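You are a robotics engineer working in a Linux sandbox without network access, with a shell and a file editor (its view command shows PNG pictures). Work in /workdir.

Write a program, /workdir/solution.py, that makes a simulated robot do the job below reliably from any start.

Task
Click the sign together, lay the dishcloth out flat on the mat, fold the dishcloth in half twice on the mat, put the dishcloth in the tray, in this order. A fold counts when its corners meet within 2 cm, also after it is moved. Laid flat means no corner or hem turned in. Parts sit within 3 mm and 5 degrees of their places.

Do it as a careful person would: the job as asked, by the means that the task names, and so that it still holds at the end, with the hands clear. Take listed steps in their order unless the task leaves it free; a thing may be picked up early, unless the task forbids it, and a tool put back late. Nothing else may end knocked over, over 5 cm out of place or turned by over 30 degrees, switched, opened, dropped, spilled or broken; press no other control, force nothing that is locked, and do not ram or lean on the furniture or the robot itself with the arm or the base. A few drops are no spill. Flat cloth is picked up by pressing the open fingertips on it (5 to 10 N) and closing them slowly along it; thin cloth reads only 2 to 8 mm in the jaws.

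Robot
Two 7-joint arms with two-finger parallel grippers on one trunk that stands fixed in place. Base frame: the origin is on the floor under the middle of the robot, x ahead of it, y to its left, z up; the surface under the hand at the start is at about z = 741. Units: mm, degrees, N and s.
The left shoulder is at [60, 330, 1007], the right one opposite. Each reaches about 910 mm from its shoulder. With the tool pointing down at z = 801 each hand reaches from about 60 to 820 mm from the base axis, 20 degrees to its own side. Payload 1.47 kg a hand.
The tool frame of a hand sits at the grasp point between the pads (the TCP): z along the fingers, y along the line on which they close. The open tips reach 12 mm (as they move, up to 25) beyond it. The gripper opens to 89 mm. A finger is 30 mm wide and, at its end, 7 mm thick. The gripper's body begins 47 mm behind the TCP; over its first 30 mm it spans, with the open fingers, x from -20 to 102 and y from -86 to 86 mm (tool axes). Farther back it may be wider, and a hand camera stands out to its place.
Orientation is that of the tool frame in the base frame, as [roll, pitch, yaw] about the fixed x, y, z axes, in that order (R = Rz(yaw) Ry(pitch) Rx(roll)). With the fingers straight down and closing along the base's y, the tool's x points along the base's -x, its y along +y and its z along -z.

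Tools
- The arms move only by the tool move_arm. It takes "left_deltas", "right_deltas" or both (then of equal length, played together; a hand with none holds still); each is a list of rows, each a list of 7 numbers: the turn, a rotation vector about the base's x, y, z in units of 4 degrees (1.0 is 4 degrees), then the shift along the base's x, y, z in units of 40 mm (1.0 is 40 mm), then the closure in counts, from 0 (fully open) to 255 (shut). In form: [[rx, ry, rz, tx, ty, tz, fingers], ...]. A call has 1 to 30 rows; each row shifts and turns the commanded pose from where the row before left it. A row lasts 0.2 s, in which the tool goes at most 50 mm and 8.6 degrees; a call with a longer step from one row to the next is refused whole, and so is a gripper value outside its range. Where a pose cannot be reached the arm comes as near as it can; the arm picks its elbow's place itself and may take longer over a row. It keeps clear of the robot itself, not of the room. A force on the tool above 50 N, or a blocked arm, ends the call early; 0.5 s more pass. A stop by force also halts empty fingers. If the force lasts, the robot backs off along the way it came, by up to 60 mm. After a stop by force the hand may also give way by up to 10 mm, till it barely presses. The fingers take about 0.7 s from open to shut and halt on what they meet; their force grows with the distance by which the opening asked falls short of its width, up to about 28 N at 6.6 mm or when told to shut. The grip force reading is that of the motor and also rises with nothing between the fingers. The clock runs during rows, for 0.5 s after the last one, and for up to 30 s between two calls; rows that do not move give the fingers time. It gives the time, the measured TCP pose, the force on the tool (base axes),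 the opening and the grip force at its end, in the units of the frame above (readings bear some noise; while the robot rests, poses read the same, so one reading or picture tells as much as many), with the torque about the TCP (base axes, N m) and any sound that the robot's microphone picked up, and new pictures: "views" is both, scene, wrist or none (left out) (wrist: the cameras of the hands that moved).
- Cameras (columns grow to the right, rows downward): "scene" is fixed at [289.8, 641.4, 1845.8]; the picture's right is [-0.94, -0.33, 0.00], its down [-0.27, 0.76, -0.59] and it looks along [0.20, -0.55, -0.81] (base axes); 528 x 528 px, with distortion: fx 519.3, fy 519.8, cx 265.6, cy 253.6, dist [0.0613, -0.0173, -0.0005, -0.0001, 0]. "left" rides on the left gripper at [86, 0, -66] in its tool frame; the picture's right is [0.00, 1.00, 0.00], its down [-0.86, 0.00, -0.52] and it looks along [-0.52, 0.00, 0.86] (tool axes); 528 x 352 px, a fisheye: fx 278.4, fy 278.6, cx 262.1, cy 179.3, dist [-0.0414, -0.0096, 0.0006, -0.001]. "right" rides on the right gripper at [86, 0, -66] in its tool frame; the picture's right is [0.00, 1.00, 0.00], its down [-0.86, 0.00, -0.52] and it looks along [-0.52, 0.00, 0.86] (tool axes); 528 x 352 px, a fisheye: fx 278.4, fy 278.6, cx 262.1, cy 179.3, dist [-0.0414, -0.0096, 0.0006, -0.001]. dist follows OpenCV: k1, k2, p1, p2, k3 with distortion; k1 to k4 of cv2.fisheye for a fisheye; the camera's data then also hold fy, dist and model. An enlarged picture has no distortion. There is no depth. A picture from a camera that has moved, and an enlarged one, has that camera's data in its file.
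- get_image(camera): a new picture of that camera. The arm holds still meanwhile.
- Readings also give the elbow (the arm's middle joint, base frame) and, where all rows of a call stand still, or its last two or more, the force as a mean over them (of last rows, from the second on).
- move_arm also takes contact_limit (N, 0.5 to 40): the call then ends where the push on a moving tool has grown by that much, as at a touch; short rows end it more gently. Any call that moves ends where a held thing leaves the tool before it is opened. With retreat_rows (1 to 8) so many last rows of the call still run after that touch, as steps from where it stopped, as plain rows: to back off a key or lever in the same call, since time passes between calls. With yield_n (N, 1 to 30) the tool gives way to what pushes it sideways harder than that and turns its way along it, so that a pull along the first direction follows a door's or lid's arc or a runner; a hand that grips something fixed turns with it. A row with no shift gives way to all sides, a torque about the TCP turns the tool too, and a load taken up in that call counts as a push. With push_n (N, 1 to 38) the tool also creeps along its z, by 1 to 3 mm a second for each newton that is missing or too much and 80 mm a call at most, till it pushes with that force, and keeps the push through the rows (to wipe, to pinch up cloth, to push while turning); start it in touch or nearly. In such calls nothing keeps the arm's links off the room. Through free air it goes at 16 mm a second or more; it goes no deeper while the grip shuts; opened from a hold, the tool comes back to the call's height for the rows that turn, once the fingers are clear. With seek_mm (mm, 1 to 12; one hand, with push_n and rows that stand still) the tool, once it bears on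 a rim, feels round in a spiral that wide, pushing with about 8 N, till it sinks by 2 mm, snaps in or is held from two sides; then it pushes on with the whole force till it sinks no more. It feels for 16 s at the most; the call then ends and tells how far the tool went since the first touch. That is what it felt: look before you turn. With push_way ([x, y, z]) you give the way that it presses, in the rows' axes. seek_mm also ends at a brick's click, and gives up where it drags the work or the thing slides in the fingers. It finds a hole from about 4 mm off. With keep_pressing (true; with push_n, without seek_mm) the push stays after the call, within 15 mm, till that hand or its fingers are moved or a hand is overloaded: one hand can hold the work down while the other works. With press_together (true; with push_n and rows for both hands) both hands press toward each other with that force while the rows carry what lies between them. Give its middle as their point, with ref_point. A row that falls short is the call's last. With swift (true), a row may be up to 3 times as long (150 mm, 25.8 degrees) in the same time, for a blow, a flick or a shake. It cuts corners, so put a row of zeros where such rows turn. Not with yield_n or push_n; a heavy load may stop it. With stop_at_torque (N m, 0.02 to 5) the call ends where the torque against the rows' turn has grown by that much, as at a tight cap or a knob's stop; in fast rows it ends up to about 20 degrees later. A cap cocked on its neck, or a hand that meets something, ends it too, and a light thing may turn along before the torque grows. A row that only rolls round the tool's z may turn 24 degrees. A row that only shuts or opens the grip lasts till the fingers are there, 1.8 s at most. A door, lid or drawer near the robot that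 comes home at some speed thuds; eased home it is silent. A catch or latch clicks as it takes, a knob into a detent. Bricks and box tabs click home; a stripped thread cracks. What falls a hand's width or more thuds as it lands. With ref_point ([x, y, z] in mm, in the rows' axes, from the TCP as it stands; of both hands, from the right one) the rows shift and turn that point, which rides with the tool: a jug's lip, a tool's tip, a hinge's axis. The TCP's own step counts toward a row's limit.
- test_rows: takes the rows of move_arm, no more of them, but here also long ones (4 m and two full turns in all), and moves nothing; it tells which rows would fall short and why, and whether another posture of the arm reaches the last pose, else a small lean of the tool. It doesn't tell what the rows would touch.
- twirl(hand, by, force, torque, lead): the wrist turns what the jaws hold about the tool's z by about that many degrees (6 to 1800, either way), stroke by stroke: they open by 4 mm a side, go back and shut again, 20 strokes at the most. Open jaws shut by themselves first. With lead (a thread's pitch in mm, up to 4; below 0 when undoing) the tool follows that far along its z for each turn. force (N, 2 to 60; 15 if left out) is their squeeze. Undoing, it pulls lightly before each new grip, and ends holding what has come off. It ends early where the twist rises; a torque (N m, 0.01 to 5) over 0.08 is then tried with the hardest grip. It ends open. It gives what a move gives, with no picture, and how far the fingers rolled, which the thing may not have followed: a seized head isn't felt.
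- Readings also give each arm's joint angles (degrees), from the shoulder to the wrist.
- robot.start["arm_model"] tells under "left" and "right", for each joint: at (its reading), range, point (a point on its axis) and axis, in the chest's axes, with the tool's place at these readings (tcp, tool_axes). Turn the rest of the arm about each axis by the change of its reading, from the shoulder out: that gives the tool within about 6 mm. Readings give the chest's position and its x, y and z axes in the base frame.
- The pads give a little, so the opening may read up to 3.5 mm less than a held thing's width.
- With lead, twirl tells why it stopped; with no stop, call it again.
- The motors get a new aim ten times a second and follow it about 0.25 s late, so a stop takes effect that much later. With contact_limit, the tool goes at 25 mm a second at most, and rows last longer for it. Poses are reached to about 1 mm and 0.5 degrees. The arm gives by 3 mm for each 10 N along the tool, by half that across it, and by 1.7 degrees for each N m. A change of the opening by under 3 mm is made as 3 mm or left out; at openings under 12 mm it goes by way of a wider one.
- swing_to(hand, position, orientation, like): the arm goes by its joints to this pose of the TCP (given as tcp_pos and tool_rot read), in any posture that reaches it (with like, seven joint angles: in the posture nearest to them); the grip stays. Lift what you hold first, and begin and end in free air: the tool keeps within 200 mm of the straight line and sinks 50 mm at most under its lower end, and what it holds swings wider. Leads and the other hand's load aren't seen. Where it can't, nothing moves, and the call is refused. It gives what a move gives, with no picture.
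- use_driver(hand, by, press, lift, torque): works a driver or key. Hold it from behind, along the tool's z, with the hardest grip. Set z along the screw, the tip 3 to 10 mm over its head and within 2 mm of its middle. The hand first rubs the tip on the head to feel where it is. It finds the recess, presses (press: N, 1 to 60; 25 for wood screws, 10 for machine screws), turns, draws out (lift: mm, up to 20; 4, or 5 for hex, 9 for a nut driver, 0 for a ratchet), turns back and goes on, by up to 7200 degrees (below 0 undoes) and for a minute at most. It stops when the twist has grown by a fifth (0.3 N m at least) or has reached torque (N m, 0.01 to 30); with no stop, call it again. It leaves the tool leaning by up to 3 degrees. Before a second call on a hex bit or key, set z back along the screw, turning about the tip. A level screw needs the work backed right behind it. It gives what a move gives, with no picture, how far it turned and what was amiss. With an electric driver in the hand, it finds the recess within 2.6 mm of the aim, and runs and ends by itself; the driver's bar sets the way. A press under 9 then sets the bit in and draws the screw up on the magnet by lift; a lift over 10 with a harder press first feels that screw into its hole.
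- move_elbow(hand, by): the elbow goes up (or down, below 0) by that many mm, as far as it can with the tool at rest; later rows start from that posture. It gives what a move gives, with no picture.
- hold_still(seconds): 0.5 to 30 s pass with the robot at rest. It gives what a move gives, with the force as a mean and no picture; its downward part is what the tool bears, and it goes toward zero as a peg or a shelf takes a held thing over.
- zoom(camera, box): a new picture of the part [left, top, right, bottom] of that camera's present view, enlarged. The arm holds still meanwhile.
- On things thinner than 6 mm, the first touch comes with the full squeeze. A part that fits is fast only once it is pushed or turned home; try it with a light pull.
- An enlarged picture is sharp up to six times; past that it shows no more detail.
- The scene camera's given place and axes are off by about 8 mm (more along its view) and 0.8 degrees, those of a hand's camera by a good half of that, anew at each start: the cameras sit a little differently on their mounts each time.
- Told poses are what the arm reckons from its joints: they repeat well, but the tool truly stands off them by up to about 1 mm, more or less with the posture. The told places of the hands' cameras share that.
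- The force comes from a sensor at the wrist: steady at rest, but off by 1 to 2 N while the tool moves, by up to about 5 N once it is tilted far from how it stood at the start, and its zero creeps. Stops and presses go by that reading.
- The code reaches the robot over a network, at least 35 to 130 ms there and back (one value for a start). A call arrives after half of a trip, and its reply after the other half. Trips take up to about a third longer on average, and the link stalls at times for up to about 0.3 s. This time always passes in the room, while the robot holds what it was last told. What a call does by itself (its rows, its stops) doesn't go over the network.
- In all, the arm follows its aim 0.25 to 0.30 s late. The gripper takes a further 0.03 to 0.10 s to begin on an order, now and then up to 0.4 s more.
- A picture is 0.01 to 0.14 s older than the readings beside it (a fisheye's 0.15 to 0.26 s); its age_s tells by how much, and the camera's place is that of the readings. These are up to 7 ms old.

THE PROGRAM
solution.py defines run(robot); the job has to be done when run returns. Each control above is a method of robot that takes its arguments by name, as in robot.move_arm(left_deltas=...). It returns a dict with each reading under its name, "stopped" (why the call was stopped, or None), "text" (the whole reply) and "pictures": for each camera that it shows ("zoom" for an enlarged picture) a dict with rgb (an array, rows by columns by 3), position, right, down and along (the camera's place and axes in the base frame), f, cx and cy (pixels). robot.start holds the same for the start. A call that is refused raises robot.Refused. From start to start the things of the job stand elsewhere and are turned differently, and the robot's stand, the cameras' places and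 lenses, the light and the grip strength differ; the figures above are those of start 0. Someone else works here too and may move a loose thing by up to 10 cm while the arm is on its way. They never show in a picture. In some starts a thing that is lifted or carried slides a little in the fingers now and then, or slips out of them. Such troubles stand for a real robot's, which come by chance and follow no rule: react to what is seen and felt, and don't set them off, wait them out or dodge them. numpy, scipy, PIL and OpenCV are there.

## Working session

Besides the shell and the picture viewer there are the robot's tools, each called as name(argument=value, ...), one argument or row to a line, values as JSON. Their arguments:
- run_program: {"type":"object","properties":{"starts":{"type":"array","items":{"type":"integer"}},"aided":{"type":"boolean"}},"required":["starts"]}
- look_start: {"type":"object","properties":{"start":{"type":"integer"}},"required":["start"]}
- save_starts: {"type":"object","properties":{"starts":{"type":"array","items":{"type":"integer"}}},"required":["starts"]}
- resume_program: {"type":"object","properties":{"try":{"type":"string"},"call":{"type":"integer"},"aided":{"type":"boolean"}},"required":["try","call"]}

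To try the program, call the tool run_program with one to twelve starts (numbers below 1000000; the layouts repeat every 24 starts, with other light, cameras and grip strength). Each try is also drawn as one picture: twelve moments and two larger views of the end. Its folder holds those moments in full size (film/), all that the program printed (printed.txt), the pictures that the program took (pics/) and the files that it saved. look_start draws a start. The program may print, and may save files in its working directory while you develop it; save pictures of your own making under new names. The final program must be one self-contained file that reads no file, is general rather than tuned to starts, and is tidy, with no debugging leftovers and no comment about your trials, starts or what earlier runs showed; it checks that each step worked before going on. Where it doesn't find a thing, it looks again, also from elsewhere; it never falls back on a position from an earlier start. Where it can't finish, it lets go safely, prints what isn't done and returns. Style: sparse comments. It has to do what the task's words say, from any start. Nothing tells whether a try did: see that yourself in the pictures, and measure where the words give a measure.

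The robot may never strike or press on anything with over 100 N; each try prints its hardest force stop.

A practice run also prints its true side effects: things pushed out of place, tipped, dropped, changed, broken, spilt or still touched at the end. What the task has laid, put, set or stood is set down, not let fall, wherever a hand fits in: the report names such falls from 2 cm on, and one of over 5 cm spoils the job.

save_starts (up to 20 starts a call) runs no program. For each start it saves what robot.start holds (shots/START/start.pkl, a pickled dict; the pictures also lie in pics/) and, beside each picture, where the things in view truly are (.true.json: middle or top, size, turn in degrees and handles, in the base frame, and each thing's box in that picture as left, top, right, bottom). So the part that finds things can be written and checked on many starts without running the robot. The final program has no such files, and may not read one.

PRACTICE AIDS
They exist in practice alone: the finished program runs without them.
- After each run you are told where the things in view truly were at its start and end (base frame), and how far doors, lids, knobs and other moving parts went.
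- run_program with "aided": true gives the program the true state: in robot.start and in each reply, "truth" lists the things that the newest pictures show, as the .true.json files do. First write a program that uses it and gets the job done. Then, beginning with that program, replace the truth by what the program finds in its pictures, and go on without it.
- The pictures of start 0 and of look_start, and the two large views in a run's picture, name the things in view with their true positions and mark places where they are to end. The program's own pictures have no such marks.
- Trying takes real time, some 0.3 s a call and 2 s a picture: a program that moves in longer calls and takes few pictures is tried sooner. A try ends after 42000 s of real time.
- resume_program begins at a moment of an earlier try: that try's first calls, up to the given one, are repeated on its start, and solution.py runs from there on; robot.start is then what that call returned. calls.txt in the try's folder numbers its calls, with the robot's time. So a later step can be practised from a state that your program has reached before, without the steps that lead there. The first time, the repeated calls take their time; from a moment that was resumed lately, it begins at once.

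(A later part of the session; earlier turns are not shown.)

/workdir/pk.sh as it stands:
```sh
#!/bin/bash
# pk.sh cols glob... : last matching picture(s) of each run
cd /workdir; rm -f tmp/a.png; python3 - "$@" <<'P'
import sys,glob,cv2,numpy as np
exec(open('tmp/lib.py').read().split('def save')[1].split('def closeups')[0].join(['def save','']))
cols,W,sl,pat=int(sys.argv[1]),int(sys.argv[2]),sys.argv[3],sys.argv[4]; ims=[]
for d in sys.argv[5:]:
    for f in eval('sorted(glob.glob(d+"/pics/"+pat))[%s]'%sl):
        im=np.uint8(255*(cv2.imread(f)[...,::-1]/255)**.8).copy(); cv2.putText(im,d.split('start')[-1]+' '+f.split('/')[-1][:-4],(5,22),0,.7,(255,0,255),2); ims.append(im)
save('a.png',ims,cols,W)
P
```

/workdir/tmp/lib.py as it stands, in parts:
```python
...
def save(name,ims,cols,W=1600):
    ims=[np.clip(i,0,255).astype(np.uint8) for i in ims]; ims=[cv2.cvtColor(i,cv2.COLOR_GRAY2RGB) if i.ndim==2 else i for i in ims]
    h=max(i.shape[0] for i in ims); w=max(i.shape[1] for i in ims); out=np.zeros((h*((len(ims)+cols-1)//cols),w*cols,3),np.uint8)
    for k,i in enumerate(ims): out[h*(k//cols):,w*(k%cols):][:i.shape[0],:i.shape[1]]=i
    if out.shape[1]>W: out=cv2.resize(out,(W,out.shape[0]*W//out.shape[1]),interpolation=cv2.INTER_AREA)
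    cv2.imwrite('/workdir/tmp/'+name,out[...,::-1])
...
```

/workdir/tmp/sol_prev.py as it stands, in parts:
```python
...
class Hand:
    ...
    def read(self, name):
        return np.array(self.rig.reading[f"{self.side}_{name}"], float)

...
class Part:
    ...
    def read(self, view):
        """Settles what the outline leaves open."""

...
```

run_program(
  starts=[72,75,76,82,90,94],
  aided=true,
)

```text
start 72: the program ran to its end; ended at 257 s after 144 calls; force stops 0; side effects: none; picture: runs/139_start72/film.png
truly, at the start (base frame, mm): card frame middle [678.0, -317.0, 769.0], turned -164.0 degrees; offer card middle [693.0, 149.0, 778.0], turned -87.0 degrees; header clip middle [689.0, 272.0, 755.0], turned 82.0 degrees; sign post middle [685.0, -209.0, 749.0], turned 176.0 degrees; sign post middle [670.0, -111.0, 749.0], turned 98.0 degrees; dishcloth middle [458.0, 253.0, 739.0], its own corners [[316.0, 462.0, 741.0], [273.0, 199.0, 674.0], [592.0, 52.0, 742.0], [691.0, 315.0, 741.0]], 100% lying open; mat top [490.0, -100.0, 741.0], turned -90.0 degrees; show tray top [545.0, -543.0, 744.0], turned -80.0 degrees
truly, at the end (base frame, mm): card frame middle [678.0, -317.0, 769.0], turned -164.0 degrees; offer card middle [693.0, 149.0, 778.0], turned -87.0 degrees; header clip middle [689.0, 272.0, 755.0], turned 82.0 degrees; sign post middle [685.0, -209.0, 749.0], turned 86.0 degrees; sign post middle [670.0, -111.0, 749.0], turned 98.0 degrees; dishcloth middle [519.0, -227.0, 750.0], its own corners [[612.0, -302.0, 743.0], [615.0, -294.0, 743.0], [606.0, -283.0, 768.0], [516.0, -216.0, 766.0]], 26% lying open; mat top [490.0, -100.0, 741.0], turned -90.0 degrees; show tray top [545.0, -543.0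, 744.0], turned -80.0 degrees; tray middle [545.0, -543.0, 771.0], turned -80.0 degrees
Trying again: the hand cannot reach the cloth.
Trying again: the hand cannot reach the cloth.
Trying again: the hand cannot reach the cloth.
FAILED it failed three times

start 75: the program ran to its end; ended at 181 s after 93 calls; force stops 0; side effects: none; picture: runs/139_start75/film.png
truly, at the start (base frame, mm): card frame middle [620.0, -316.0, 769.0], turned -156.0 degrees; offer card middle [679.0, 106.0, 778.0], turned -88.0 degrees; header clip middle [637.0, 122.0, 755.0], turned -90.0 degrees; sign post middle [657.0, -143.0, 749.0], turned 165.0 degrees; sign post middle [663.0, -226.0, 749.0], turned -94.0 degrees; dishcloth middle [408.0, 213.0, 740.0], its own corners [[218.0, 345.0, 702.0], [217.0, 64.0, 725.0], [614.0, 87.0, 741.0], [593.0, 368.0, 741.0]], 100% lying open; mat top [440.0, -150.0, 741.0], turned -90.0 degrees; show tray top [544.0, -545.0, 744.0], turned -101.0 degrees; card block middle [677.0, 106.0, 750.0], turned -88.0 degrees; sign foot middle [665.0, -50.0, 752.0], turned -90.0 degrees; leaflet middle [838.0, -18.0, 873.0], turned -98.0 degrees
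truly, at the end (base frame, mm): card frame middle [620.0, -316.0, 769.0], turned -156.0 degrees; offer card middle [679.0, 106.0, 778.0], turned -88.0 degrees; header clip middle [637.0, 122.0, 755.0], turned -90.0 degrees; sign post middle [657.0, -143.0, 749.0], turned 165.0 degrees; sign post middle [663.0, -226.0, 749.0], turned -94.0 degrees; dishcloth middle [454.0, -113.0, 743.0], its own corners [[532.0, -317.0, 743.0], [536.0, -310.0, 744.0], [503.0, 90.0, 742.0], [505.0, 86.0, 742.0]], 53% lying open; mat top [440.0, -150.0, 741.0], turned -90.0 degrees; show tray top [544.0, -545.0, 744.0], turned -101.0 degrees
Trying again: the hand cannot reach the cloth.
Trying again: the hand cannot reach the cloth.
Trying again: the hand cannot reach the cloth.
FAILED it failed three times

start 76: the program ran to its end; ended at 244 s after 136 calls; force stops 0; side effects: none; picture: runs/139_start76/film.png
truly, at the start (base frame, mm): card frame middle [619.0, -209.0, 769.0], turned 18.0 degrees; offer card middle [644.0, 78.0, 778.0], turned -92.0 degrees; header clip middle [706.0, 148.0, 755.0], turned 96.0 degrees; sign post middle [659.0, -328.0, 749.0], turned 115.0 degrees; sign post middle [742.0, -320.0, 749.0], turned -153.0 degrees; dishcloth middle [402.0, 270.0, 739.0], its own corners [[249.0, 472.0, 741.0], [223.0, 204.0, 671.0], [547.0, 77.0, 742.0], [631.0, 345.0, 741.0]], 100% lying open; mat top [440.0, -150.0, 741.0], turned -90.0 degrees; show tray top [490.0, -585.0, 744.0], turned -92.0 degrees
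truly, at the end (base frame, mm): card frame middle [619.0, -209.0, 769.0], turned 18.0 degrees; offer card middle [644.0, 78.0, 778.0], turned -92.0 degrees; header clip middle [706.0, 148.0, 755.0], turned 96.0 degrees; sign post middle [659.0, -328.0, 749.0], turned 115.0 degrees; sign post middle [742.0, -320.0, 749.0], turned -153.0 degrees; dishcloth middle [494.0, -582.0, 757.0], its own corners [[539.0, -522.0, 745.0], [434.0, -578.0, 745.0], [396.0, -645.0, 746.0], [397.0, -652.0, 747.0]], 26% lying open; mat top [440.0, -150.0, 741.0], turned -90.0 degrees; show tray top [490.0, -585.0, 744.0], turned -92.0 degrees; tray middle [490.0, -585.0, 771.0], turned -92.0 degrees

start 82: the program ran to its end; ended at 232 s after 137 calls; force stops 0; side effects: none; picture: runs/139_start82/film.png
truly, at the start (base frame, mm): card frame middle [700.0, -240.0, 768.0], turned -79.0 degrees; offer card middle [743.0, 162.0, 778.0], turned -100.0 degrees; header clip middle [721.0, 269.0, 755.0], turned -3.0 degrees; sign post middle [676.0, -98.0, 750.0], turned -20.0 degrees; sign post middle [767.0, -70.0, 749.0], turned 109.0 degrees; dishcloth middle [461.0, 312.0, 740.0], its own corners [[267.0, 431.0, 698.0], [274.0, 153.0, 736.0], [673.0, 198.0, 741.0], [637.0, 477.0, 741.0]], 100% lying open; mat top [490.0, -50.0, 741.0], turned -90.0 degrees; show tray top [592.0, -472.0, 744.0], turned -91.0 degrees; sign foot middle [715.0, 50.0, 752.0], turned -90.0 degrees
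truly, at the end (base frame, mm): card frame middle [700.0, -240.0, 768.0], turned -79.0 degrees; offer card middle [743.0, 162.0, 778.0], turned -100.0 degrees; header clip middle [721.0, 269.0, 755.0], turned -3.0 degrees; sign post middle [676.0, -98.0, 750.0], turned -20.0 degrees; sign post middle [767.0, -70.0, 749.0], turned 109.0 degrees; dishcloth middle [512.0, -175.0, 746.0], its own corners [[583.0, -270.0, 743.0], [587.0, -263.0, 744.0], [577.0, -276.0, 753.0], [587.0, -253.0, 747.0]], 28% lying open; mat top [490.0, -50.0, 741.0], turned -90.0 degrees; show tray top [592.0, -472.0, 744.0], turned -91.0 degrees; tray middle [592.0, -472.0, 771.0], turned -91.0 degrees
Trying again: the hand cannot reach the cloth.
Trying again: the hand cannot reach the cloth.
Trying again: the hand cannot reach the cloth.
FAILED it failed three times

start 90: the program ran to its end; ended at 246 s after 141 calls; force stops 0; side effects: none; picture: runs/139_start90/film.png
truly, at the start (base frame, mm): card frame middle [701.0, 25.0, 768.0], turned 112.0 degrees; offer card middle [765.0, 292.0, 778.0], turned -102.0 degrees; header clip middle [727.0, 407.0, 755.0], turned -135.0 degrees; sign post middle [688.0, 313.0, 749.0], turned -3.0 degrees; sign post middle [674.0, -82.0, 750.0], turned 31.0 degrees; dishcloth middle [455.0, 448.0, 739.0], its own corners [[269.0, 574.0, 696.0], [268.0, 294.0, 726.0], [664.0, 328.0, 741.0], [637.0, 608.0, 741.0]], 100% lying open; mat top [490.0, 50.0, 741.0], turned -90.0 degrees; show tray top [561.0, -386.0, 744.0], turned -88.0 degrees; sign foot middle [715.0, 150.0, 752.0], turned -90.0 degrees; card block middle [763.0, 292.0, 750.0], turned -102.0 degrees
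truly, at the end (base frame, mm): card frame middle [701.0, 25.0, 768.0], turned 112.0 degrees; offer card middle [765.0, 292.0, 778.0], turned -102.0 degrees; header clip middle [727.0, 407.0, 755.0], turned -135.0 degrees; sign post middle [688.0, 313.0, 749.0], turned -3.0 degrees; sign post middle [674.0, -82.0, 750.0], turned 31.0 degrees; dishcloth middle [512.0, -36.0, 747.0], its own corners [[582.0, -142.0, 744.0], [587.0, -134.0, 745.0], [573.0, -129.0, 746.0], [583.0, -108.0, 749.0]], 27% lying open; mat top [490.0, 50.0, 741.0], turned -90.0 degrees; show tray top [561.0, -386.0, 744.0], turned -88.0 degrees; tray middle [561.0, -386.0, 771.0], turned -88.0 degrees
Trying again: the hand cannot reach the cloth.
Trying again: the hand cannot reach the cloth.
Trying again: the hand cannot reach the cloth.
FAILED it failed three times

start 94: the program ran to its end; ended at 200 s after 105 calls; force stops 0; side effects: none; picture: runs/139_start94/film.png
truly, at the start (base frame, mm): card frame middle [702.0, -204.0, 768.0], turned -170.0 degrees; offer card middle [639.0, 302.0, 778.0], turned -62.0 degrees; header clip middle [679.0, 409.0, 755.0], turned 107.0 degrees; sign post middle [761.0, -99.0, 749.0], turned -139.0 degrees; sign post middle [645.0, -81.0, 749.0], turned -127.0 degrees; dishcloth middle [405.0, 338.0, 739.0], its own corners [[227.0, 515.0, 731.0], [223.0, 237.0, 686.0], [576.0, 168.0, 742.0], [620.0, 446.0, 741.0]], 100% lying open; mat top [440.0, 0.0, 741.0], turned -90.0 degrees; show tray top [540.0, -423.0, 744.0], turned -98.0 degrees; card block middle [637.0, 301.0, 750.0], turned -62.0 degrees; tray middle [540.0, -423.0, 771.0], turned -98.0 degrees; sign foot middle [665.0, 100.0, 752.0], turned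 -90.0 degrees
truly, at the end (base frame, mm): card frame middle [702.0, -204.0, 768.0], turned -170.0 degrees; offer card middle [639.0, 302.0, 778.0], turned -62.0 degrees; header clip middle [679.0, 409.0, 755.0], turned 107.0 degrees; sign post middle [761.0, -99.0, 749.0], turned -139.0 degrees; sign post middle [645.0, -81.0, 749.0], turned -127.0 degrees; dishcloth middle [456.0, 6.0, 743.0], its own corners [[530.0, -199.0, 743.0], [534.0, -192.0, 744.0], [508.0, 209.0, 743.0], [509.0, 204.0, 742.0]], 54% lying open; mat top [440.0, 0.0, 741.0], turned -90.0 degrees; show tray top [540.0, -423.0, 744.0], turned -98.0 degrees
Trying again: the hand cannot reach the cloth.
Trying again: the hand cannot reach the cloth.
Trying again: the hand cannot reach the cloth.
FAILED it failed three times
```

```bash
cd /workdir; for s in 72 76 82 90; do grep -E "CFG|scoop|fold hand|brushed|open \[|quarter m|strip m| [sabc] \[|tray m" runs/139_start$s/log.txt | uniq | cut -c1-130 | head -14; done; ./pk.sh 4 1400 ":" "*_zoom.png" runs/139_start76 runs/139_start72 runs/139_start90
```

```text
#0 CFG sense=1,bite=44,lean=0
#12 open [[-174,560,0],[-217,297,-67],[102,150,1],[201,413,0]]
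#33 open [[123,-208,1],[-157,-195,1],[-143,198,1],[134,190,1]]
#68 strip m0.91 a0.97 yaw 102 B-T left,right [20,-4] [6,-7]
#68 fold hand right 0.22743686957165887
#79 scoop 6.8 2.4
#81 brushed [[-34,-19,-25],[14,223,-126],[8,230,-126]] y45
#83 brushed [[-76,-41,1],[5,58,-2],[1,66,-3]] y-116
#85 open [[-77,-70,-4],[3,35,-16],[-3,43,-16]] y-137
#87 brushed [[-73,-81,-1],[7,14,-26],[3,21,-26]] y-184
#106 quarter m0.89 a0.96 yaw 107 [[66,90,-2],[-5,-13,-25],[0,-20,-25]] SPREAD 131
#124 quarter m0.89 a0.96 yaw 107 [[66,90,-2],[-5,-13,-25],[0,-20,-25]] SPREAD 131
#142 quarter m0.89 a0.96 yaw 107 [[66,90,-2],[-5,-13,-25],[0,-20,-25]] SPREAD 131
#0 CFG sense=1,bite=44,lean=36,zr=24
#12 open [[-189,620,0],[-215,352,-70],[109,225,1],[193,493,0]]
#33 open [[122,-204,1],[-159,-196,1],[-140,203,1],[137,188,1]]
#66 strip m0.93 a0.99 yaw 90 B-T left,right [-3,-1] [5,-8]
#66 fold hand right 3.181822137001315
#77 scoop 7.9 5.9
#79 brushed [[-2,-7,-3],[9,210,-141],[5,219,-142]] y27
#81 brushed [[-3,-12,-6],[2,56,-15],[-3,65,-17]] y-127
#83 open [[9,-12,1],[8,-1,-2],[3,7,-3]] y-185
#85 brushed [[9,-6,1],[7,-1,-2],[3,7,-3]] y-194
#101 quarter m0.97 a1.01 yaw 88 [[-9,6,1],[-7,1,-2],[-3,-7,-3]] SPREAD 15
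#111 scoop 4.0 3.6
#112 s [[-8,3,2],[6,-11,-5],[-7,-39,-50]] y-151
#116 a [[-5,-6,1],[41,9,-15],[119,121,-159]] y-402
#0 CFG sense=-1,bite=44,lean=0
#12 open [[-223,479,-43],[-216,201,-5],[183,246,0],[147,525,0]]
#32 open [[133,-203,1],[-148,-201,1],[-141,200,1],[137,198,1]]
#63 strip m0.94 a1.00 yaw 94 B-T left,right [-2,-4] [4,-7]
#63 fold hand right 5.371989005619323
#72 scoop 8.1 6.0
#74 brushed [[-4,-3,-4],[6,219,-134],[1,226,-135]] y34
#76 brushed [[-4,-5,-1],[6,62,-6],[1,68,-7]] y-123
#78 open [[10,-21,-6],[11,-11,-12],[7,-4,-13]] y-196
#80 brushed [[12,-22,-6],[11,-12,-9],[6,-6,-10]] y-228
#99 quarter m0.97 a1.03 yaw 94 [[-11,22,-6],[-11,12,-9],[-6,6,-10]] SPREAD 26
#117 quarter m0.97 a1.03 yaw 94 [[-11,22,-6],[-11,12,-9],[-6,6,-10]] SPREAD 26
#135 quarter m0.97 a1.03 yaw 94 [[-11,22,-6],[-11,12,-9],[-6,6,-10]] SPREAD 26
#0 CFG sense=-1,bite=30,lean=0
#13 open [[-223,522,-45],[-224,242,-15],[172,276,0],[145,556,0]]
#35 open [[128,-200,1],[-152,-196,1],[-139,206,1],[139,199,1]]
#66 strip m0.94 a1.00 yaw 94 B-T left,right [-3,-6] [6,-9]
#66 fold hand left 2.0732036704391787
#74 scoop 8.0 6.0
#76 brushed [[-5,-16,-11],[7,214,-142],[3,223,-143]] y27
#78 brushed [[-5,-13,1],[3,65,-19],[-2,74,-19]] y-120
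#80 open [[12,-20,-3],[14,6,-8],[9,15,-9]] y-180
#82 brushed [[12,-20,3],[14,6,-1],[8,14,-2]] y-181
#103 quarter m0.97 a1.03 yaw 92 [[-11,21,3],[-14,-5,-1],[-9,-13,-2]] SPREAD 34
#121 quarter m0.97 a1.03 yaw 92 [[-11,21,3],[-14,-6,-1],[-8,-13,-2]] SPREAD 34
#139 quarter m0.97 a1.03 yaw 92 [[-11,21,3],[-14,-5,-1],[-9,-13,-2]] SPREAD 34
```

View /workdir/tmp/a.png

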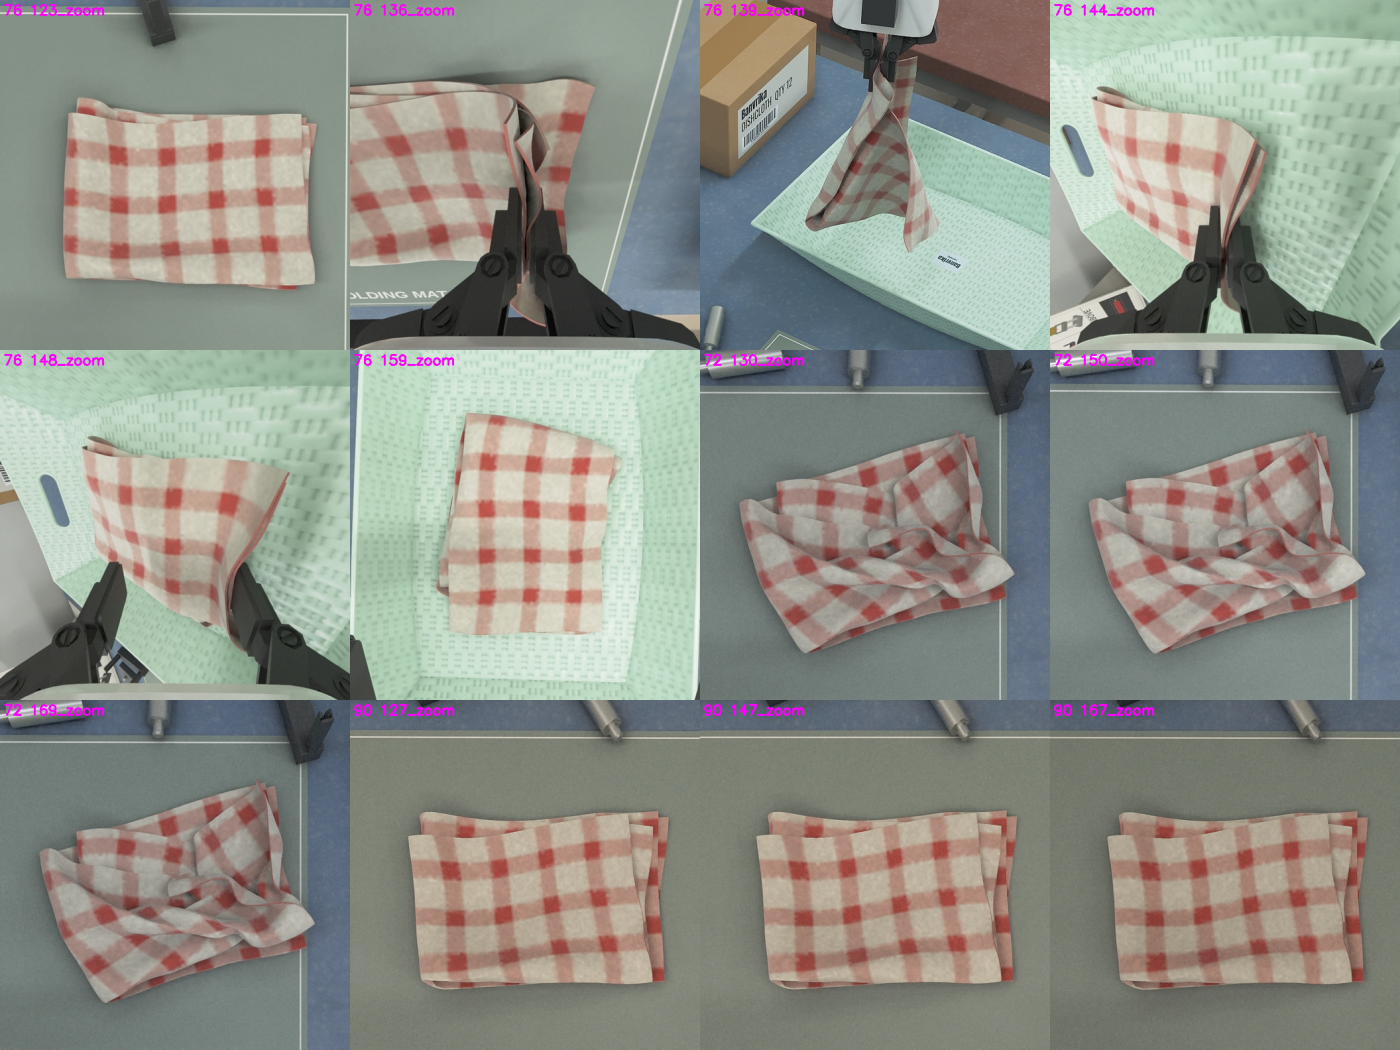

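```bash
cd /workdir
for r in 128 131 132 134; do python tmp/coll.py $r; done | awk 'NF>12' | cut -c1-230
```

```text
128:84   p- sc  B - | Q - None dy 0 | - - | T - None 
128:85   p- sc  B - | Q - None dy 0 | - - | T - None 
128:86  [2,-5][4,-5] p0 sc 8/6 4/4 B - | Q [[4,-5,-2],[2,1,1],[4,-2,10]] 12 dy 0 | [-4,-10,11] [-14,-11,3] | T [[2,0,-6],[0,-3,-2],[-20,-17,-15]] 30 m0.92
128:87  [1,-5][3,-7] p0 sc 6/6 4/4 B - | Q [[2,-5,-1],[-4,3,2],[0,2,10]] 13 dy 30 | [-3,-2,10] [-2,-4,6] | T [[-3,-5,-7],[-3,-4,-3],[-1,-3,0]] 9 m0.91
128:88   p- sc  B - | Q - None dy 0 | - - | T - None 
128:89  [-1,-5][5,-7] p1 sc 6/6 4/4 B - | Q [[0,-6,-2],[-1,3,2],[5,1,10]] 15 dy 30 | [1,-2,8] [0,-9,3] | T [[-2,0,-4],[2,-2,0],[-2,-3,-2]] 6 m0.91
128:90  [-2,-6][5,-8] p0 sc 8/6 4/4 B - | Q [[-2,-7,0],[-3,-4,2],[3,-5,14]] 15 dy 30 | [-1,-8,14] [-3,-7,13] | T [[-2,-1,-5],[-5,-3,-2],[-8,-6,-4]] 11 m0.91
128:91  [-1,-8][5,-10] p48 sc 6/6 6/4 B - | Q [[-1,-7,-1],[-2,-17,3],[0,-14,10]] 18 dy 11 | [-9,-27,9] [-18,-32,1] | T [[-3,-4,-5],[-5,-14,-16],[-15,-20,-21]] 32 m0.94
128:92   p- sc  B - | Q - None dy 0 | - - | T - None 
128:93   p- sc  B - | Q - None dy 0 | - - | T - None 
128:94  [-1,-6][5,-6] p3 sc 9/6 6/4 B - | Q [[0,-6,-1],[1,-1,2],[6,-1,12]] 15 dy 24 | [3,-4,13] [3,-9,10] | T [[-2,-1,-5],[3,-4,-4],[2,-5,-3]] 6 m0.91
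128:95   p- sc  B - | Q - None dy 0 | - - | T - None 
131:72 al12,so-20,H80,v20 [0,-5][6,-5] p0 sc 8/6 6/5 B - | Q [[0,-4,-2],[4,-2,1],[10,-4,10]] 16 dy 5 | [7,-7,8] [0,-10,7] | T [[1,-1,-4],[4,-4,-4],[-5,-11,-8]] 15 m0.94
131:73 al0,so0,H80,v10  p- sc  B - | Q - None dy 0 | - - | T - None 
131:74 al0,so-20,H100,v20 [-2,-6][5,-7] p67 sc 6/6 12/12 B - | Q [[-2,-5,-1],[-12,0,1],[-7,6,10]] 16 dy 7 | [-10,3,10] [-13,-5,2] | T [[-5,-5,-10],[-6,-3,-2],[-8,-3,0]] 12 m0.91
131:75 al12,so20,H120,v20 [1,-5][4,-6] p17 sc 8/6 13/4 B - | Q [[2,-5,-1],[2,2,1],[7,6,11]] 17 dy 8 | [2,-2,12] [-1,-3,5] | T [[-3,-6,-8],[1,-2,0],[-2,-5,1]] 10 m0.92
131:76 al12,so20,H100,v10 [-2,-2][5,-7] p2 sc 8/6 7/7 B - | Q [[-3,-2,-1],[-2,1,1],[8,11,8]] 19 dy 1 | [6,9,8] [-5,3,7] | T - None 
131:77 al0,so20,H80,v10 [0,-5][3,-6] p1 sc 10/10 6/3 B - | Q [[0,-5,-1],[-1,3,2],[5,6,7]] 14 dy 0 | [5,6,6] [3,5,3] | T [[-2,-4,-7],[-1,0,2],[-3,-1,3]] 10 m0.90
131:78 al0,so0,H120,v20 [0,-5][5,-7] p0 sc 6/6 4/3 B - | Q [[0,-5,-1],[1,5,2],[5,6,11]] 17 dy 23 | [-6,-8,12] [-12,-15,1] | T [[0,-3,-6],[3,-1,2],[-15,-15,-4]] 24 m0.92
131:79 al12,so20,H100,v20 [-1,-2][5,-6] p22 sc 8/6 4/4 B - | Q [[0,-2,-1],[1,6,2],[5,3,10]] 13 dy 0 | [3,3,9] [0,3,8] | T [[-2,-1,-5],[-3,-2,2],[-6,-3,3]] 9 m0.86
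131:80 al12,so0,H100,v10 [1,-6][4,-8] p0 sc 8/6 4/4 B - | Q [[2,-7,-1],[0,-1,2],[6,6,9]] 17 dy 5 | [-2,-2,9] [-7,-8,4] | T [[-1,-3,-5],[1,-3,1],[-5,-7,2]] 9 m0.90
131:82 al0,so0,H80,v20 [-1,-5][4,-6] p0 sc 8/6 14/13 B - | Q [[0,-5,-1],[2,0,2],[8,6,9]] 17 dy 2 | [7,4,9] [2,3,9] | T [[-2,-4,-8],[-1,-2,-1],[-2,-2,4]] 12 m0.90
131:86 al12,so-20,H120,v10 [1,-6][2,-6] p0 sc 6/6 13/12 B - | Q [[1,-6,-1],[2,-4,2],[8,6,6]] 15 dy 1 | [4,3,5] [2,1,3] | T [[0,-8,-11],[3,-5,-1],[2,-4,1]] 14 m0.91
131:91 al0,so-20,H120,v10 [-1,-7][3,-15] p44 sc 6/6 12/8 B - | Q [[-1,-7,-2],[-5,0,1],[0,2,4]] 11 dy 27 | [-8,-3,3] [-13,-14,1] | T [[-4,-7,-13],[-5,-1,-1],[-16,-6,-8]] 19 m0.93
132:84  [0,-3][3,-5] p12 sc 8/7 14/14 B [8,17,4] | Q [[0,-3,-2],[3,7,0],[9,13,8]] 21 dy 6 | [8,12,8] - | T [[-2,-3,-5],[-2,-1,2],[-1,1,9]] 15 m0.87
132:85   p- sc  B - | Q - None dy 0 | - - | T - None 
132:86  [0,-6][4,-4] p0 sc 8/6 8/4 B [11,9,6] | Q [[1,-5,-1],[6,-2,2],[11,5,10]] 18 dy 2 | [11,2,9] - | T [[-1,-4,-9],[-4,-8,-9],[-3,-6,-1]] 12 m0.88
132:87   p- sc  B - | Q - None dy 0 | - - | T - None 
132:88  [2,-4][4,-7] p0 sc 9/7 6/4 B [11,10,4] | Q [[1,-4,-2],[6,-1,1],[12,6,9]] 18 dy 3 | [10,3,8] - | T [[-3,-2,-5],[0,-6,-8],[-1,-6,-4]] 10 m0.91
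132:89  [-1,-3][4,-7] p0 sc 11/10 7/4 B [38,-47,29] | Q [[-1,-4,-2],[4,8,8],[14,6,10]] 22 dy 33 | [13,3,12] - | T [[-3,-3,-5],[7,3,3],[3,-3,-2]] 14 m0.88
132:90  [-2,-5][4,-8] p0 sc 6/6 5/4 B [5,4,9] | Q [[-1,-5,-1],[0,3,1],[4,5,9]] 15 dy 28 | [4,4,9] - | T [[-3,-3,-6],[4,-1,1],[2,-2,1]] 10 m0.90
132:91  [-1,-7][3,-16] p41 sc 7/6 12/11 B [17,13,14] | Q [[1,-4,-2],[24,25,-3],[16,13,14]] 37 dy 28 | [8,11,13] - | T [[-2,-3,-7],[12,7,11],[-6,0,0]] 25 m0.90
132:92   p- sc  B - | Q - None dy 0 | - - | T - None 
132:93   p- sc  B - | Q - None dy 0 | - - | T - None 
132:94  [1,-4][6,-5] p0 sc 8/6 7/6 B [13,11,2] | Q [[1,-3,-2],[8,0,1],[15,8,7]] 20 dy 2 | [9,2,7] - | T [[-3,-3,-8],[-3,-8,-10],[-8,-8,-9]] 15 m0.91
132:95  [-1,-5][3,-6] p2 sc 8/6 6/6 B [12,0,7] | Q [[-1,-4,-1],[8,-1,2],[14,0,10]] 19 dy 4 | [10,-5,9] - | T [[-3,-2,-5],[-3,-10,-11],[-5,-11,-9]] 15 m0.89
134:120   p- sc  B - | Q - None dy 0 | - - | T - None 
134:121  [1,-6][2,-5] p18 sc 8/6 4/4 B [-1,2,11] | Q [[0,-5,-2],[-5,4,6],[-1,2,11]] 15 dy 28 | [-1,-3,11] - | T [[-3,-3,-6],[0,-2,1],[-5,-5,0]] 8 m0.85
134:122  [-1,-4][6,-6] p51 sc 8/6 12/11 B [-14,-20,11] | Q [[-1,-4,-1],[-7,8,0],[-13,-21,11]] 32 dy 3 | [-15,-18,13] - | T [[-3,-3,-6],[-12,2,6],[-31,-14,-9]] 35 m0.91
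134:123  [-1,-3][5,-5] p20 sc 8/6 13/10 B [3,16,9] | Q [[-1,-3,-1],[-6,6,1],[2,13,12]] 21 dy 1 | [-4,5,12] - | T [[-3,-3,-6],[-9,1,4],[-19,-7,1]] 20 m0.92
134:124  [22,-1][2,-8] p2 sc 7/5 13/8 B [-12,4,8] | Q [[20,-1,0],[-14,-4,0],[-12,4,8]] 34 dy 3 | [-14,2,9] - | T [[5,-2,-7],[-21,-7,-14],[-25,-7,-12]] 31 m0.95
134:125  [-1,-2][4,-5] p0 sc 8/6 7/4 B [1,-6,13] | Q [[-2,-1,-1],[-1,1,2],[2,-6,13]] 15 dy 0 | [1,-8,13] - | T [[-2,-1,-4],[-9,-8,-11],[-14,-12,-10]] 20 m0.93
134:126  [-2,-3][5,-6] p0 sc 6/6 6/5 B [3,1,12] | Q [[-1,-3,-1],[-3,3,1],[3,1,13]] 15 dy 22 | [-6,-12,14] - | T [[1,0,-2],[-5,-5,-7],[-14,-17,-8]] 23 m0.92
134:127   p- sc  B - | Q - None dy 0 | - - | T - None 
134:128  [-2,-4][6,-6] p0 sc 7/5 6/4 B [-6,4,4] | Q [[-1,-5,-1],[-9,-6,1],[-6,-1,8]] 11 dy 2 | [-6,-2,9] - | T [[-4,-5,-8],[-13,-9,-9],[-14,-7,-3]] 18 m0.89
134:129  [1,-3][6,-6] p0 sc 7/6 7/5 B [2,7,8] | Q [[1,-3,-2],[-2,-3,0],[2,1,12]] 15 dy 5 | [-2,-8,13] - | T [[-3,-2,-6],[-13,-8,-12],[-15,-10,-7]] 20 m0.90
134:130  [-2,-5][5,-6] p0 sc 8/7 7/6 B [2,8,4] | Q [[-2,-5,-1],[-5,-5,1],[2,2,8]] 12 dy 2 | [-3,-2,9] - | T [[-4,-5,-9],[-12,-11,-12],[-11,-7,-8]] 21 m0.92
134:131  [-1,-3][3,-6] p0 sc 7/6 6/4 B [3,3,13] | Q [[1,-3,-1],[-4,5,8],[2,3,13]] 15 dy 26 | [1,0,13] - | T [[-1,1,-1],[-2,-1,2],[-4,-5,-2]] 7 m0.88
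```

```bash
cd /workdir; for d in 134_start124 139_start72 135_start72; do grep -E "open|level|pinch|held|place|strip|square" runs/$d/log.txt | tail -12 | cut -c1-150; ls runs/$d/pics | grep -E "png" | tail -22 | tr '\n' ' '; echo; done
```

```text
#398 open m0.91 a0.95 yaw 88 at [-6,0] warp 5 err 4
#401 place [30,0,0] 91
#410 level [  5. -11.]
#411 level [ 7. -6.]
#412 level [ 2. -7.]
#413 level [-8.  1.]
#414 level [10.  2.]
#415 pinch [4.0, 2.6]
#417 held [2.3, 2.6]
#431 strip [[50,205,1],[72,206,1],[82,-189,3],[80,-197,3]]
#431 strip m0.91 a0.97 yaw 90 B-T left,right [22,-1] [2,-8]
#444 open [[21,-1,0],[-10,-4,0],[-8,-10,21]] y198
423_scene.png 438_left.png 444_right.png 445_scene.png 448_right.png 472_left.png 478_right.png 479_scene.png 488_scene.png 490_scene.png 492_scene.png 494_scene.png 500_right.png 505_left.png 510_right.png 511_scene.png 512_zoom.png 520_scene.png 523_scene.png 531_right.png 532_scene.png 533_zoom.png 
#33 open m0.91 a0.95 yaw 88 at [-6,0] warp 3 err 3
#39 place [30,0,0] 102
#47 level [  4. -14.]
#48 level [ -0. -11.]
#49 level [ 4. -6.]
#50 level [-7. -3.]
#51 level [ 8. -1.]
#52 pinch [4.8, 2.4]
#54 held [2.7, 2.4]
#68 strip [[13,202,1],[32,210,1],[119,-180,3],[114,-188,2]]
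#68 strip m0.91 a0.97 yaw 102 B-T left,right [20,-4] [6,-7]
#85 open [[-77,-70,-4],[3,35,-16],[-3,43,-16]] y-137
104_scene.png 106_scene.png 108_scene.png 113_right.png 117_right.png 123_left.png 128_right.png 129_scene.png 130_zoom.png 133_right.png 136_right.png 142_left.png 148_right.png 149_scene.png 150_zoom.png 153_right.png 156_right.png 162_left.png 167_right.png 168_scene.png 169_zoom.png 170_scene.png 
#12 open m0.87 a0.91 yaw -22 at [-32,350] warp 3 err 53
#33 open [[125,-205,1],[-156,-196,1],[-144,199,1],[134,193,1]]
#33 open m0.92 a0.95 yaw 88 at [-6,2] warp 3 err 4
#39 place [30,0,0] 102
#47 level [  0. -11.]
#48 level [6. 4.]
#49 level [2. 2.]
#50 pinch [2.4, 2.4]
#52 held [2.4, 2.4]
#66 strip [[27,204,1],[33,213,2],[121,-177,3],[119,-188,2]]
#66 strip m0.92 a0.98 yaw 102 B-T left,right [8,-7] [4,-10]
#79 open [[8,-7,-1],[3,-5,2],[10,-9,13]] y207
042_scene.png 045_right.png 049_right.png 076_left.png 083_right.png 084_scene.png 095_scene.png 097_scene.png 099_scene.png 101_scene.png 108_right.png 111_right.png 116_left.png 121_right.png 122_scene.png 123_zoom.png 132_scene.png 136_scene.png 145_right.png 148_right.png 149_scene.png 150_zoom.png 
```

```bash
cd /workdir; python - <<'E'
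import glob,re
rows=[]
for d in sorted(glob.glob('runs/1[23][0-9]_start*')):
    if int(d[5:8])<126: continue
    try: L=open(d+'/log.txt').read()
    except OSError: continue
    p=re.findall(r'pinch (\[.*\])',L); h=re.findall(r'held (\[.*\])',L); s=re.findall(r'B-T left,right (.*)',L)
    lv=re.findall(r'level \[(.*)\]',L)
    if p and s: rows.append((max(eval(p[0])),d[5:],p[0],h[0] if h else '',s[0],len(lv),lv[-1]))
rows.sort()
print(len(rows))
import collections
print(collections.Counter(r[0] for r in rows), collections.Counter(r[5] for r in rows))
for r in rows:
    v=eval('['+r[4].replace('] [','],[')+']')
    if r[0]>2.8 or abs(v[0][0])>4 or abs(v[1][0]-4)>4 or abs(v[1][1]+7)>4 or r[5]>=5: print(r)
E
```

```text
93
Counter({2.4: 20, 2.3: 17, 2.5: 11, 3.2: 7, 2.8: 5, 3.1: 5, 4.3: 5, 3.6: 4, 4.4: 3, 2.6: 2, 4.7: 2, 4.8: 2, 2.9: 1, 3.7: 1, 3.9: 1, 4.0: 1, 4.1: 1, 4.2: 1, 4.5: 1, 5.2: 1, 5.3: 1, 5.7: 1}) Counter({5: 42, 4: 15, 3: 12, 6: 11, 2: 10, 1: 3})
(2.3, '126_start76', '[2.3, 2.3]', '[2.3, 2.3]', '[-1,0] [5,-7]', 6, '[18,-14],[-11,-17],[6,1],[6,1],[1,3]')
(2.3, '127_start75', '[2.3, 2.3]', '[2.3, 2.3]', '[0,-4] [5,-6]', 6, '[5,-13],[5,-2],[-5,-7],[-2,-7],[-2,13]')
(2.3, '128_start91', '[2.3, 2.3]', '[2.3, 2.3]', '[-1,-8] [5,-10]', 5, '-10.  -6.')
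(2.3, '131_start75', '[2.3, 2.3]', '[2.3, 2.3]', '[1,-5] [4,-6]', 5, '-33.  -7.')
(2.3, '131_start76', '[2.3, 2.3]', '[2.3, 2.3]', '[-2,-2] [5,-7]', 5, '-11.  -6.')
(2.3, '131_start91', '[2.3, 2.3]', '[2.3, 2.3]', '[-1,-7] [3,-15]', 5, '3. 5.')
(2.3, '132_start91', '[2.3, 2.3]', '[2.3, 2.3]', '[-1,-7] [3,-16]', 5, ' 8. -1.')
(2.3, '132_start94', '[2.3, 2.3]', '[2.3, 2.3]', '[1,-4] [6,-5]', 5, '-3. -3.')
(2.3, '136_start91', '[2.3, 2.3]', '[2.3, 2.3]', '[-2,-5] [4,-9]', 5, ' 2. 10.')
(2.3, '137_start75', '[2.3, 2.3]', '[2.3, 2.3]', '[-1,-5] [5,-7]', 5, '-11. -15.')
(2.3, '137_start76', '[2.3, 2.3]', '[2.3, 2.3]', '[-2,-1] [4,-7]', 5, '-4.  6.')
(2.3, '137_start94', '[2.3, 2.3]', '[2.3, 2.3]', '[-2,-5] [3,-7]', 5, '-0.  4.')
(2.4, '126_start78', '[2.4, 2.4]', '[2.4, 2.4]', '[-1,-6] [5,-7]', 6, '[5,-12],[11,2],[-5,-2],[-5,-2],[9,-2]')
(2.4, '126_start80', '[2.4, 2.4]', '[2.4, 2.4]', '[2,-5] [4,-6]', 5, '[14,-5],[12,-7],[-7,3],[-3,2]')
(2.4, '127_start72', '[2.4, 2.4]', '[2.4, 2.4]', '[0,-5] [4,-8]', 5, '[11,-5],[0,-7],[9,2],[0,0]')
(2.4, '127_start79', '[2.4, 2.4]', '[2.4, 2.4]', '[3,-10] [1,2]', 3, '[3,-15],[0,1]')
(2.4, '127_start80', '[2.4, 2.4]', '[2.4, 2.4]', '[1,-4] [4,-6]', 5, '[7,-6],[5,-3],[-3,-5],[-2,-4]')
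(2.4, '135_start72', '[2.4, 2.4]', '[2.4, 2.4]', '[8,-7] [4,-10]', 3, '2. 2.')
(2.4, '135_start80', '[2.4, 2.4]', '[2.4, 2.4]', '[2,-7] [6,-6]', 5, ' 9. -3.')
(2.4, '136_start72', '[2.4, 2.4]', '[2.4, 2.4]', '[1,-4] [7,-5]', 5, '4. 2.')
(2.4, '137_start72', '[2.4, 2.4]', '[2.4, 2.4]', '[2,-3] [5,-4]', 5, ' 4. -1.')
(2.5, '127_start73', '[2.5, 2.5]', '[2.5, 2.5]', '[-1,-8] [4,-7]', 5, '[15,-9],[3,-7],[1,-12],[0,1]')
(2.5, '127_start83', '[2.5, 2.5]', '[2.5, 2.5]', '[0,-2] [4,-7]', 6, '[8,-13],[3,-9],[0,-6],[5,9],[-1,-7]')
(2.5, '128_start89', '[2.5, 2.5]', '[2.5, 2.5]', '[-1,-5] [5,-7]', 5, '-3.  6.')
(2.5, '132_start86', '[2.5, 2.5]', '[2.5, 2.5]', '[0,-6] [4,-4]', 5, '-4. 12.')
(2.5, '135_start86', '[2.5, 2.5]', '[2.5, 2.5]', '[1,-6] [5,-6]', 5, ' 7. -2.')
(2.5, '136_start89', '[2.5, 2.5]', '[2.5, 2.5]', '[-1,-2] [4,-7]', 5, '  4. -12.')
(2.6, '128_start87', '[2.6, 2.6]', '[2.6, 2.6]', '[1,-5] [3,-7]', 5, '1. 5.')
(2.6, '134_start130', '[2.6, 2.6]', '[2.6, 2.6]', '[-2,-5] [5,-6]', 5, '7. 1.')
(2.8, '127_start74', '[2.8, 2.8]', '[2.8, 2.8]', '[-2,-5] [4,-6]', 6, '[13,-8],[10,-8],[-5,3],[-1,8],[-2,-9]')
(2.8, '135_start78', '[2.4, 2.8]', '[2.4, 2.8]', '[-1,-5] [4,-7]', 5, '13. -5.')
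(2.8, '135_start90', '[2.4, 2.8]', '[2.4, 2.8]', '[-1,-4] [5,-7]', 5, '1. 4.')
(2.9, '136_start87', '[2.6, 2.9]', '[2.6, 2.9]', '[0,-7] [4,-7]', 5, '-1.  6.')
(3.1, '127_start77', '[2.4, 3.1]', '[2.4, 2.7]', '[4,-4] [-1,2]', 3, '[3,-13],[4,-2]')
(3.1, '131_start86', '[2.5, 3.1]', '[2.5, 2.8]', '[1,-6] [2,-6]', 1, ' 3. -3.')
(3.1, '134_start122', '[3.1, 2.3]', '[2.3, 2.3]', '[-1,-4] [6,-6]', 5, ' 8. -3.')
(3.1, '134_start128', '[3.1, 2.4]', '[3.1, 2.4]', '[-2,-4] [6,-6]', 5, '-4.  5.')
(3.1, '135_start77', '[3.1, 3.1]', '[2.7, 2.4]', '[-2,-5] [6,-8]', 2, '-2. -3.')
(3.2, '131_start74', '[3.2, 2.8]', '[2.8, 2.8]', '[-2,-6] [5,-7]', 5, '8. 4.')
(3.2, '132_start90', '[2.4, 3.2]', '[2.4, 2.4]', '[-2,-5] [4,-8]', 2, '-1. -0.')
(3.2, '134_start131', '[3.2, 3.2]', '[2.3, 3.2]', '[-1,-3] [3,-6]', 4, '-3. -2.')
(3.2, '135_start74', '[3.2, 2.3]', '[2.3, 2.3]', '[0,-5] [5,-6]', 5, '-4.  3.')
(3.2, '136_start74', '[3.2, 2.3]', '[3.2, 2.3]', '[-1,-5] [5,-6]', 3, '-3.  2.')
(3.2, '136_start90', '[3.2, 2.8]', '[2.4, 2.8]', '[-3,-5] [4,-7]', 5, ' 0. -2.')
(3.2, '137_start90', '[3.2, 2.8]', '[2.4, 2.8]', '[-3,-3] [3,-8]', 1, '4. 1.')
(3.6, '126_start75', '[2.3, 3.6]', '[2.3, 2.3]', '[-1,-4] [5,-6]', 6, '[1,-23],[6,-7],[5,6],[4,6],[2,-10]')
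(3.6, '127_start76', '[3.6, 2.3]', '[2.3, 2.3]', '[-2,-1] [4,-6]', 6, '[6,-12],[5,-7],[12,-7],[-13,3],[2,5]')
(3.6, '128_start90', '[2.8, 3.6]', '[2.8, 2.4]', '[-2,-6] [5,-8]', 5, '10. -8.')
(3.6, '139_start75', '[2.3, 3.6]', '[2.3, 2.3]', '[-2,-4] [5,-7]', 5, '-9. 20.')
(3.7, '126_start77', '[2.4, 3.7]', '[2.4, 3.1]', '[0,-5] [3,-7]', 4, '[12,-10],[3,-11],[2,-2]')
(3.9, '126_start74', '[2.3, 3.9]', '[2.3, 2.3]', '[-2,-5] [6,-8]', 6, '[11,-10],[10,-12],[-5,4],[-4,8],[-2,-4]')
(4.0, '134_start124', '[4.0, 2.6]', '[2.3, 2.6]', '[22,-1] [2,-8]', 5, '10.  2.')
(4.1, '131_start77', '[2.4, 4.1]', '[2.4, 2.4]', '[0,-5] [3,-6]', 3, '0. 3.')
(4.2, '134_start126', '[4.2, 2.3]', '[2.3, 2.3]', '[-2,-3] [5,-6]', 5, '3. 2.')
(4.3, '128_start86', '[4.3, 2.5]', '[2.5, 2.5]', '[2,-5] [4,-5]', 4, '-3. -1.')
(4.3, '135_start75', '[4.3, 2.3]', '[2.3, 2.3]', '[-1,-4] [5,-7]', 4, ' 3. -0.')
(4.3, '135_start76', '[4.3, 2.3]', '[2.3, 2.3]', '[-2,-1] [5,-7]', 5, '5. 7.')
(4.3, '136_start75', '[4.3, 2.3]', '[2.3, 2.3]', '[-2,-3] [6,-8]', 2, '-2. -3.')
(4.3, '139_start76', '[4.3, 2.3]', '[2.3, 2.3]', '[-3,-1] [5,-8]', 5, '-9.  1.')
(4.4, '126_start72', '[4.4, 2.4]', '[2.4, 2.4]', '[1,-6] [6,-9]', 6, '[6,-12],[8,-13],[2,9],[-1,-9],[-12,-5]')
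(4.4, '131_start72', '[2.4, 4.4]', '[2.4, 2.4]', '[0,-5] [6,-5]', 5, '1. 4.')
(4.4, '134_start129', '[4.4, 2.5]', '[2.5, 2.5]', '[1,-3] [6,-6]', 5, '-5. -8.')
(4.5, '135_start82', '[2.4, 4.5]', '[2.4, 2.4]', '[-2,-5] [4,-7]', 5, '-1. -5.')
(4.7, '126_start83', '[4.7, 2.5]', '[2.5, 2.5]', '[-1,-1] [3,-6]', 6, '[6,-12],[13,2],[-9,4],[-11,-2],[19,-7]')
(4.7, '134_start123', '[4.7, 2.3]', '[2.3, 2.3]', '[-1,-3] [5,-5]', 4, '1. 0.')
(4.8, '136_start78', '[2.4, 4.8]', '[2.4, 2.4]', '[0,-5] [5,-7]', 5, '-5.  0.')
(4.8, '139_start72', '[4.8, 2.4]', '[2.7, 2.4]', '[20,-4] [6,-7]', 5, ' 8. -1.')
(5.2, '127_start78', '[5.2, 4.3]', '[2.4, 2.4]', '[-1,-6] [5,-7]', 4, '[5,-8],[0,-12],[0,-3]')
(5.3, '126_start73', '[2.5, 5.3]', '[2.5, 2.5]', '[-1,-6] [4,-7]', 3, '[15,-16],[-2,0]')
(5.7, '126_start79', '[2.4, 5.7]', '[2.4, 2.4]', '[1,-2] [4,-6]', 6, '[4,-5],[5,-5],[5,-2],[-4,-5],[-5,10]')
```

```bash
cd /workdir; ls runs/139_start72/pics | grep png | head -14 | tr '\n' ' '; python - <<'E'
import cv2,numpy as np,glob
exec(open('tmp/lib.py').read().split('def save')[1].split('def closeups')[0].join(['def save','']))
f=['runs/134_start124/pics/472_left.png','runs/134_start124/pics/500_right.png']+sorted(glob.glob('runs/139_start72/pics/*left.png'))[-5:-3]
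print(f)
save('a.png',[np.uint8(255*(cv2.imread(x)[...,::-1]/255)**.8) for x in f],2,1500)
E
```

```text
000_left.png 000_right.png 000_scene.png 006_left.png 013_right.png 014_scene.png 033_left.png 040_right.png 042_scene.png 045_right.png 049_right.png 079_left.png 086_right.png 087_scene.png ['runs/134_start124/pics/472_left.png', 'runs/134_start124/pics/500_right.png', 'runs/139_start72/pics/033_left.png', 'runs/139_start72/pics/079_left.png']
```

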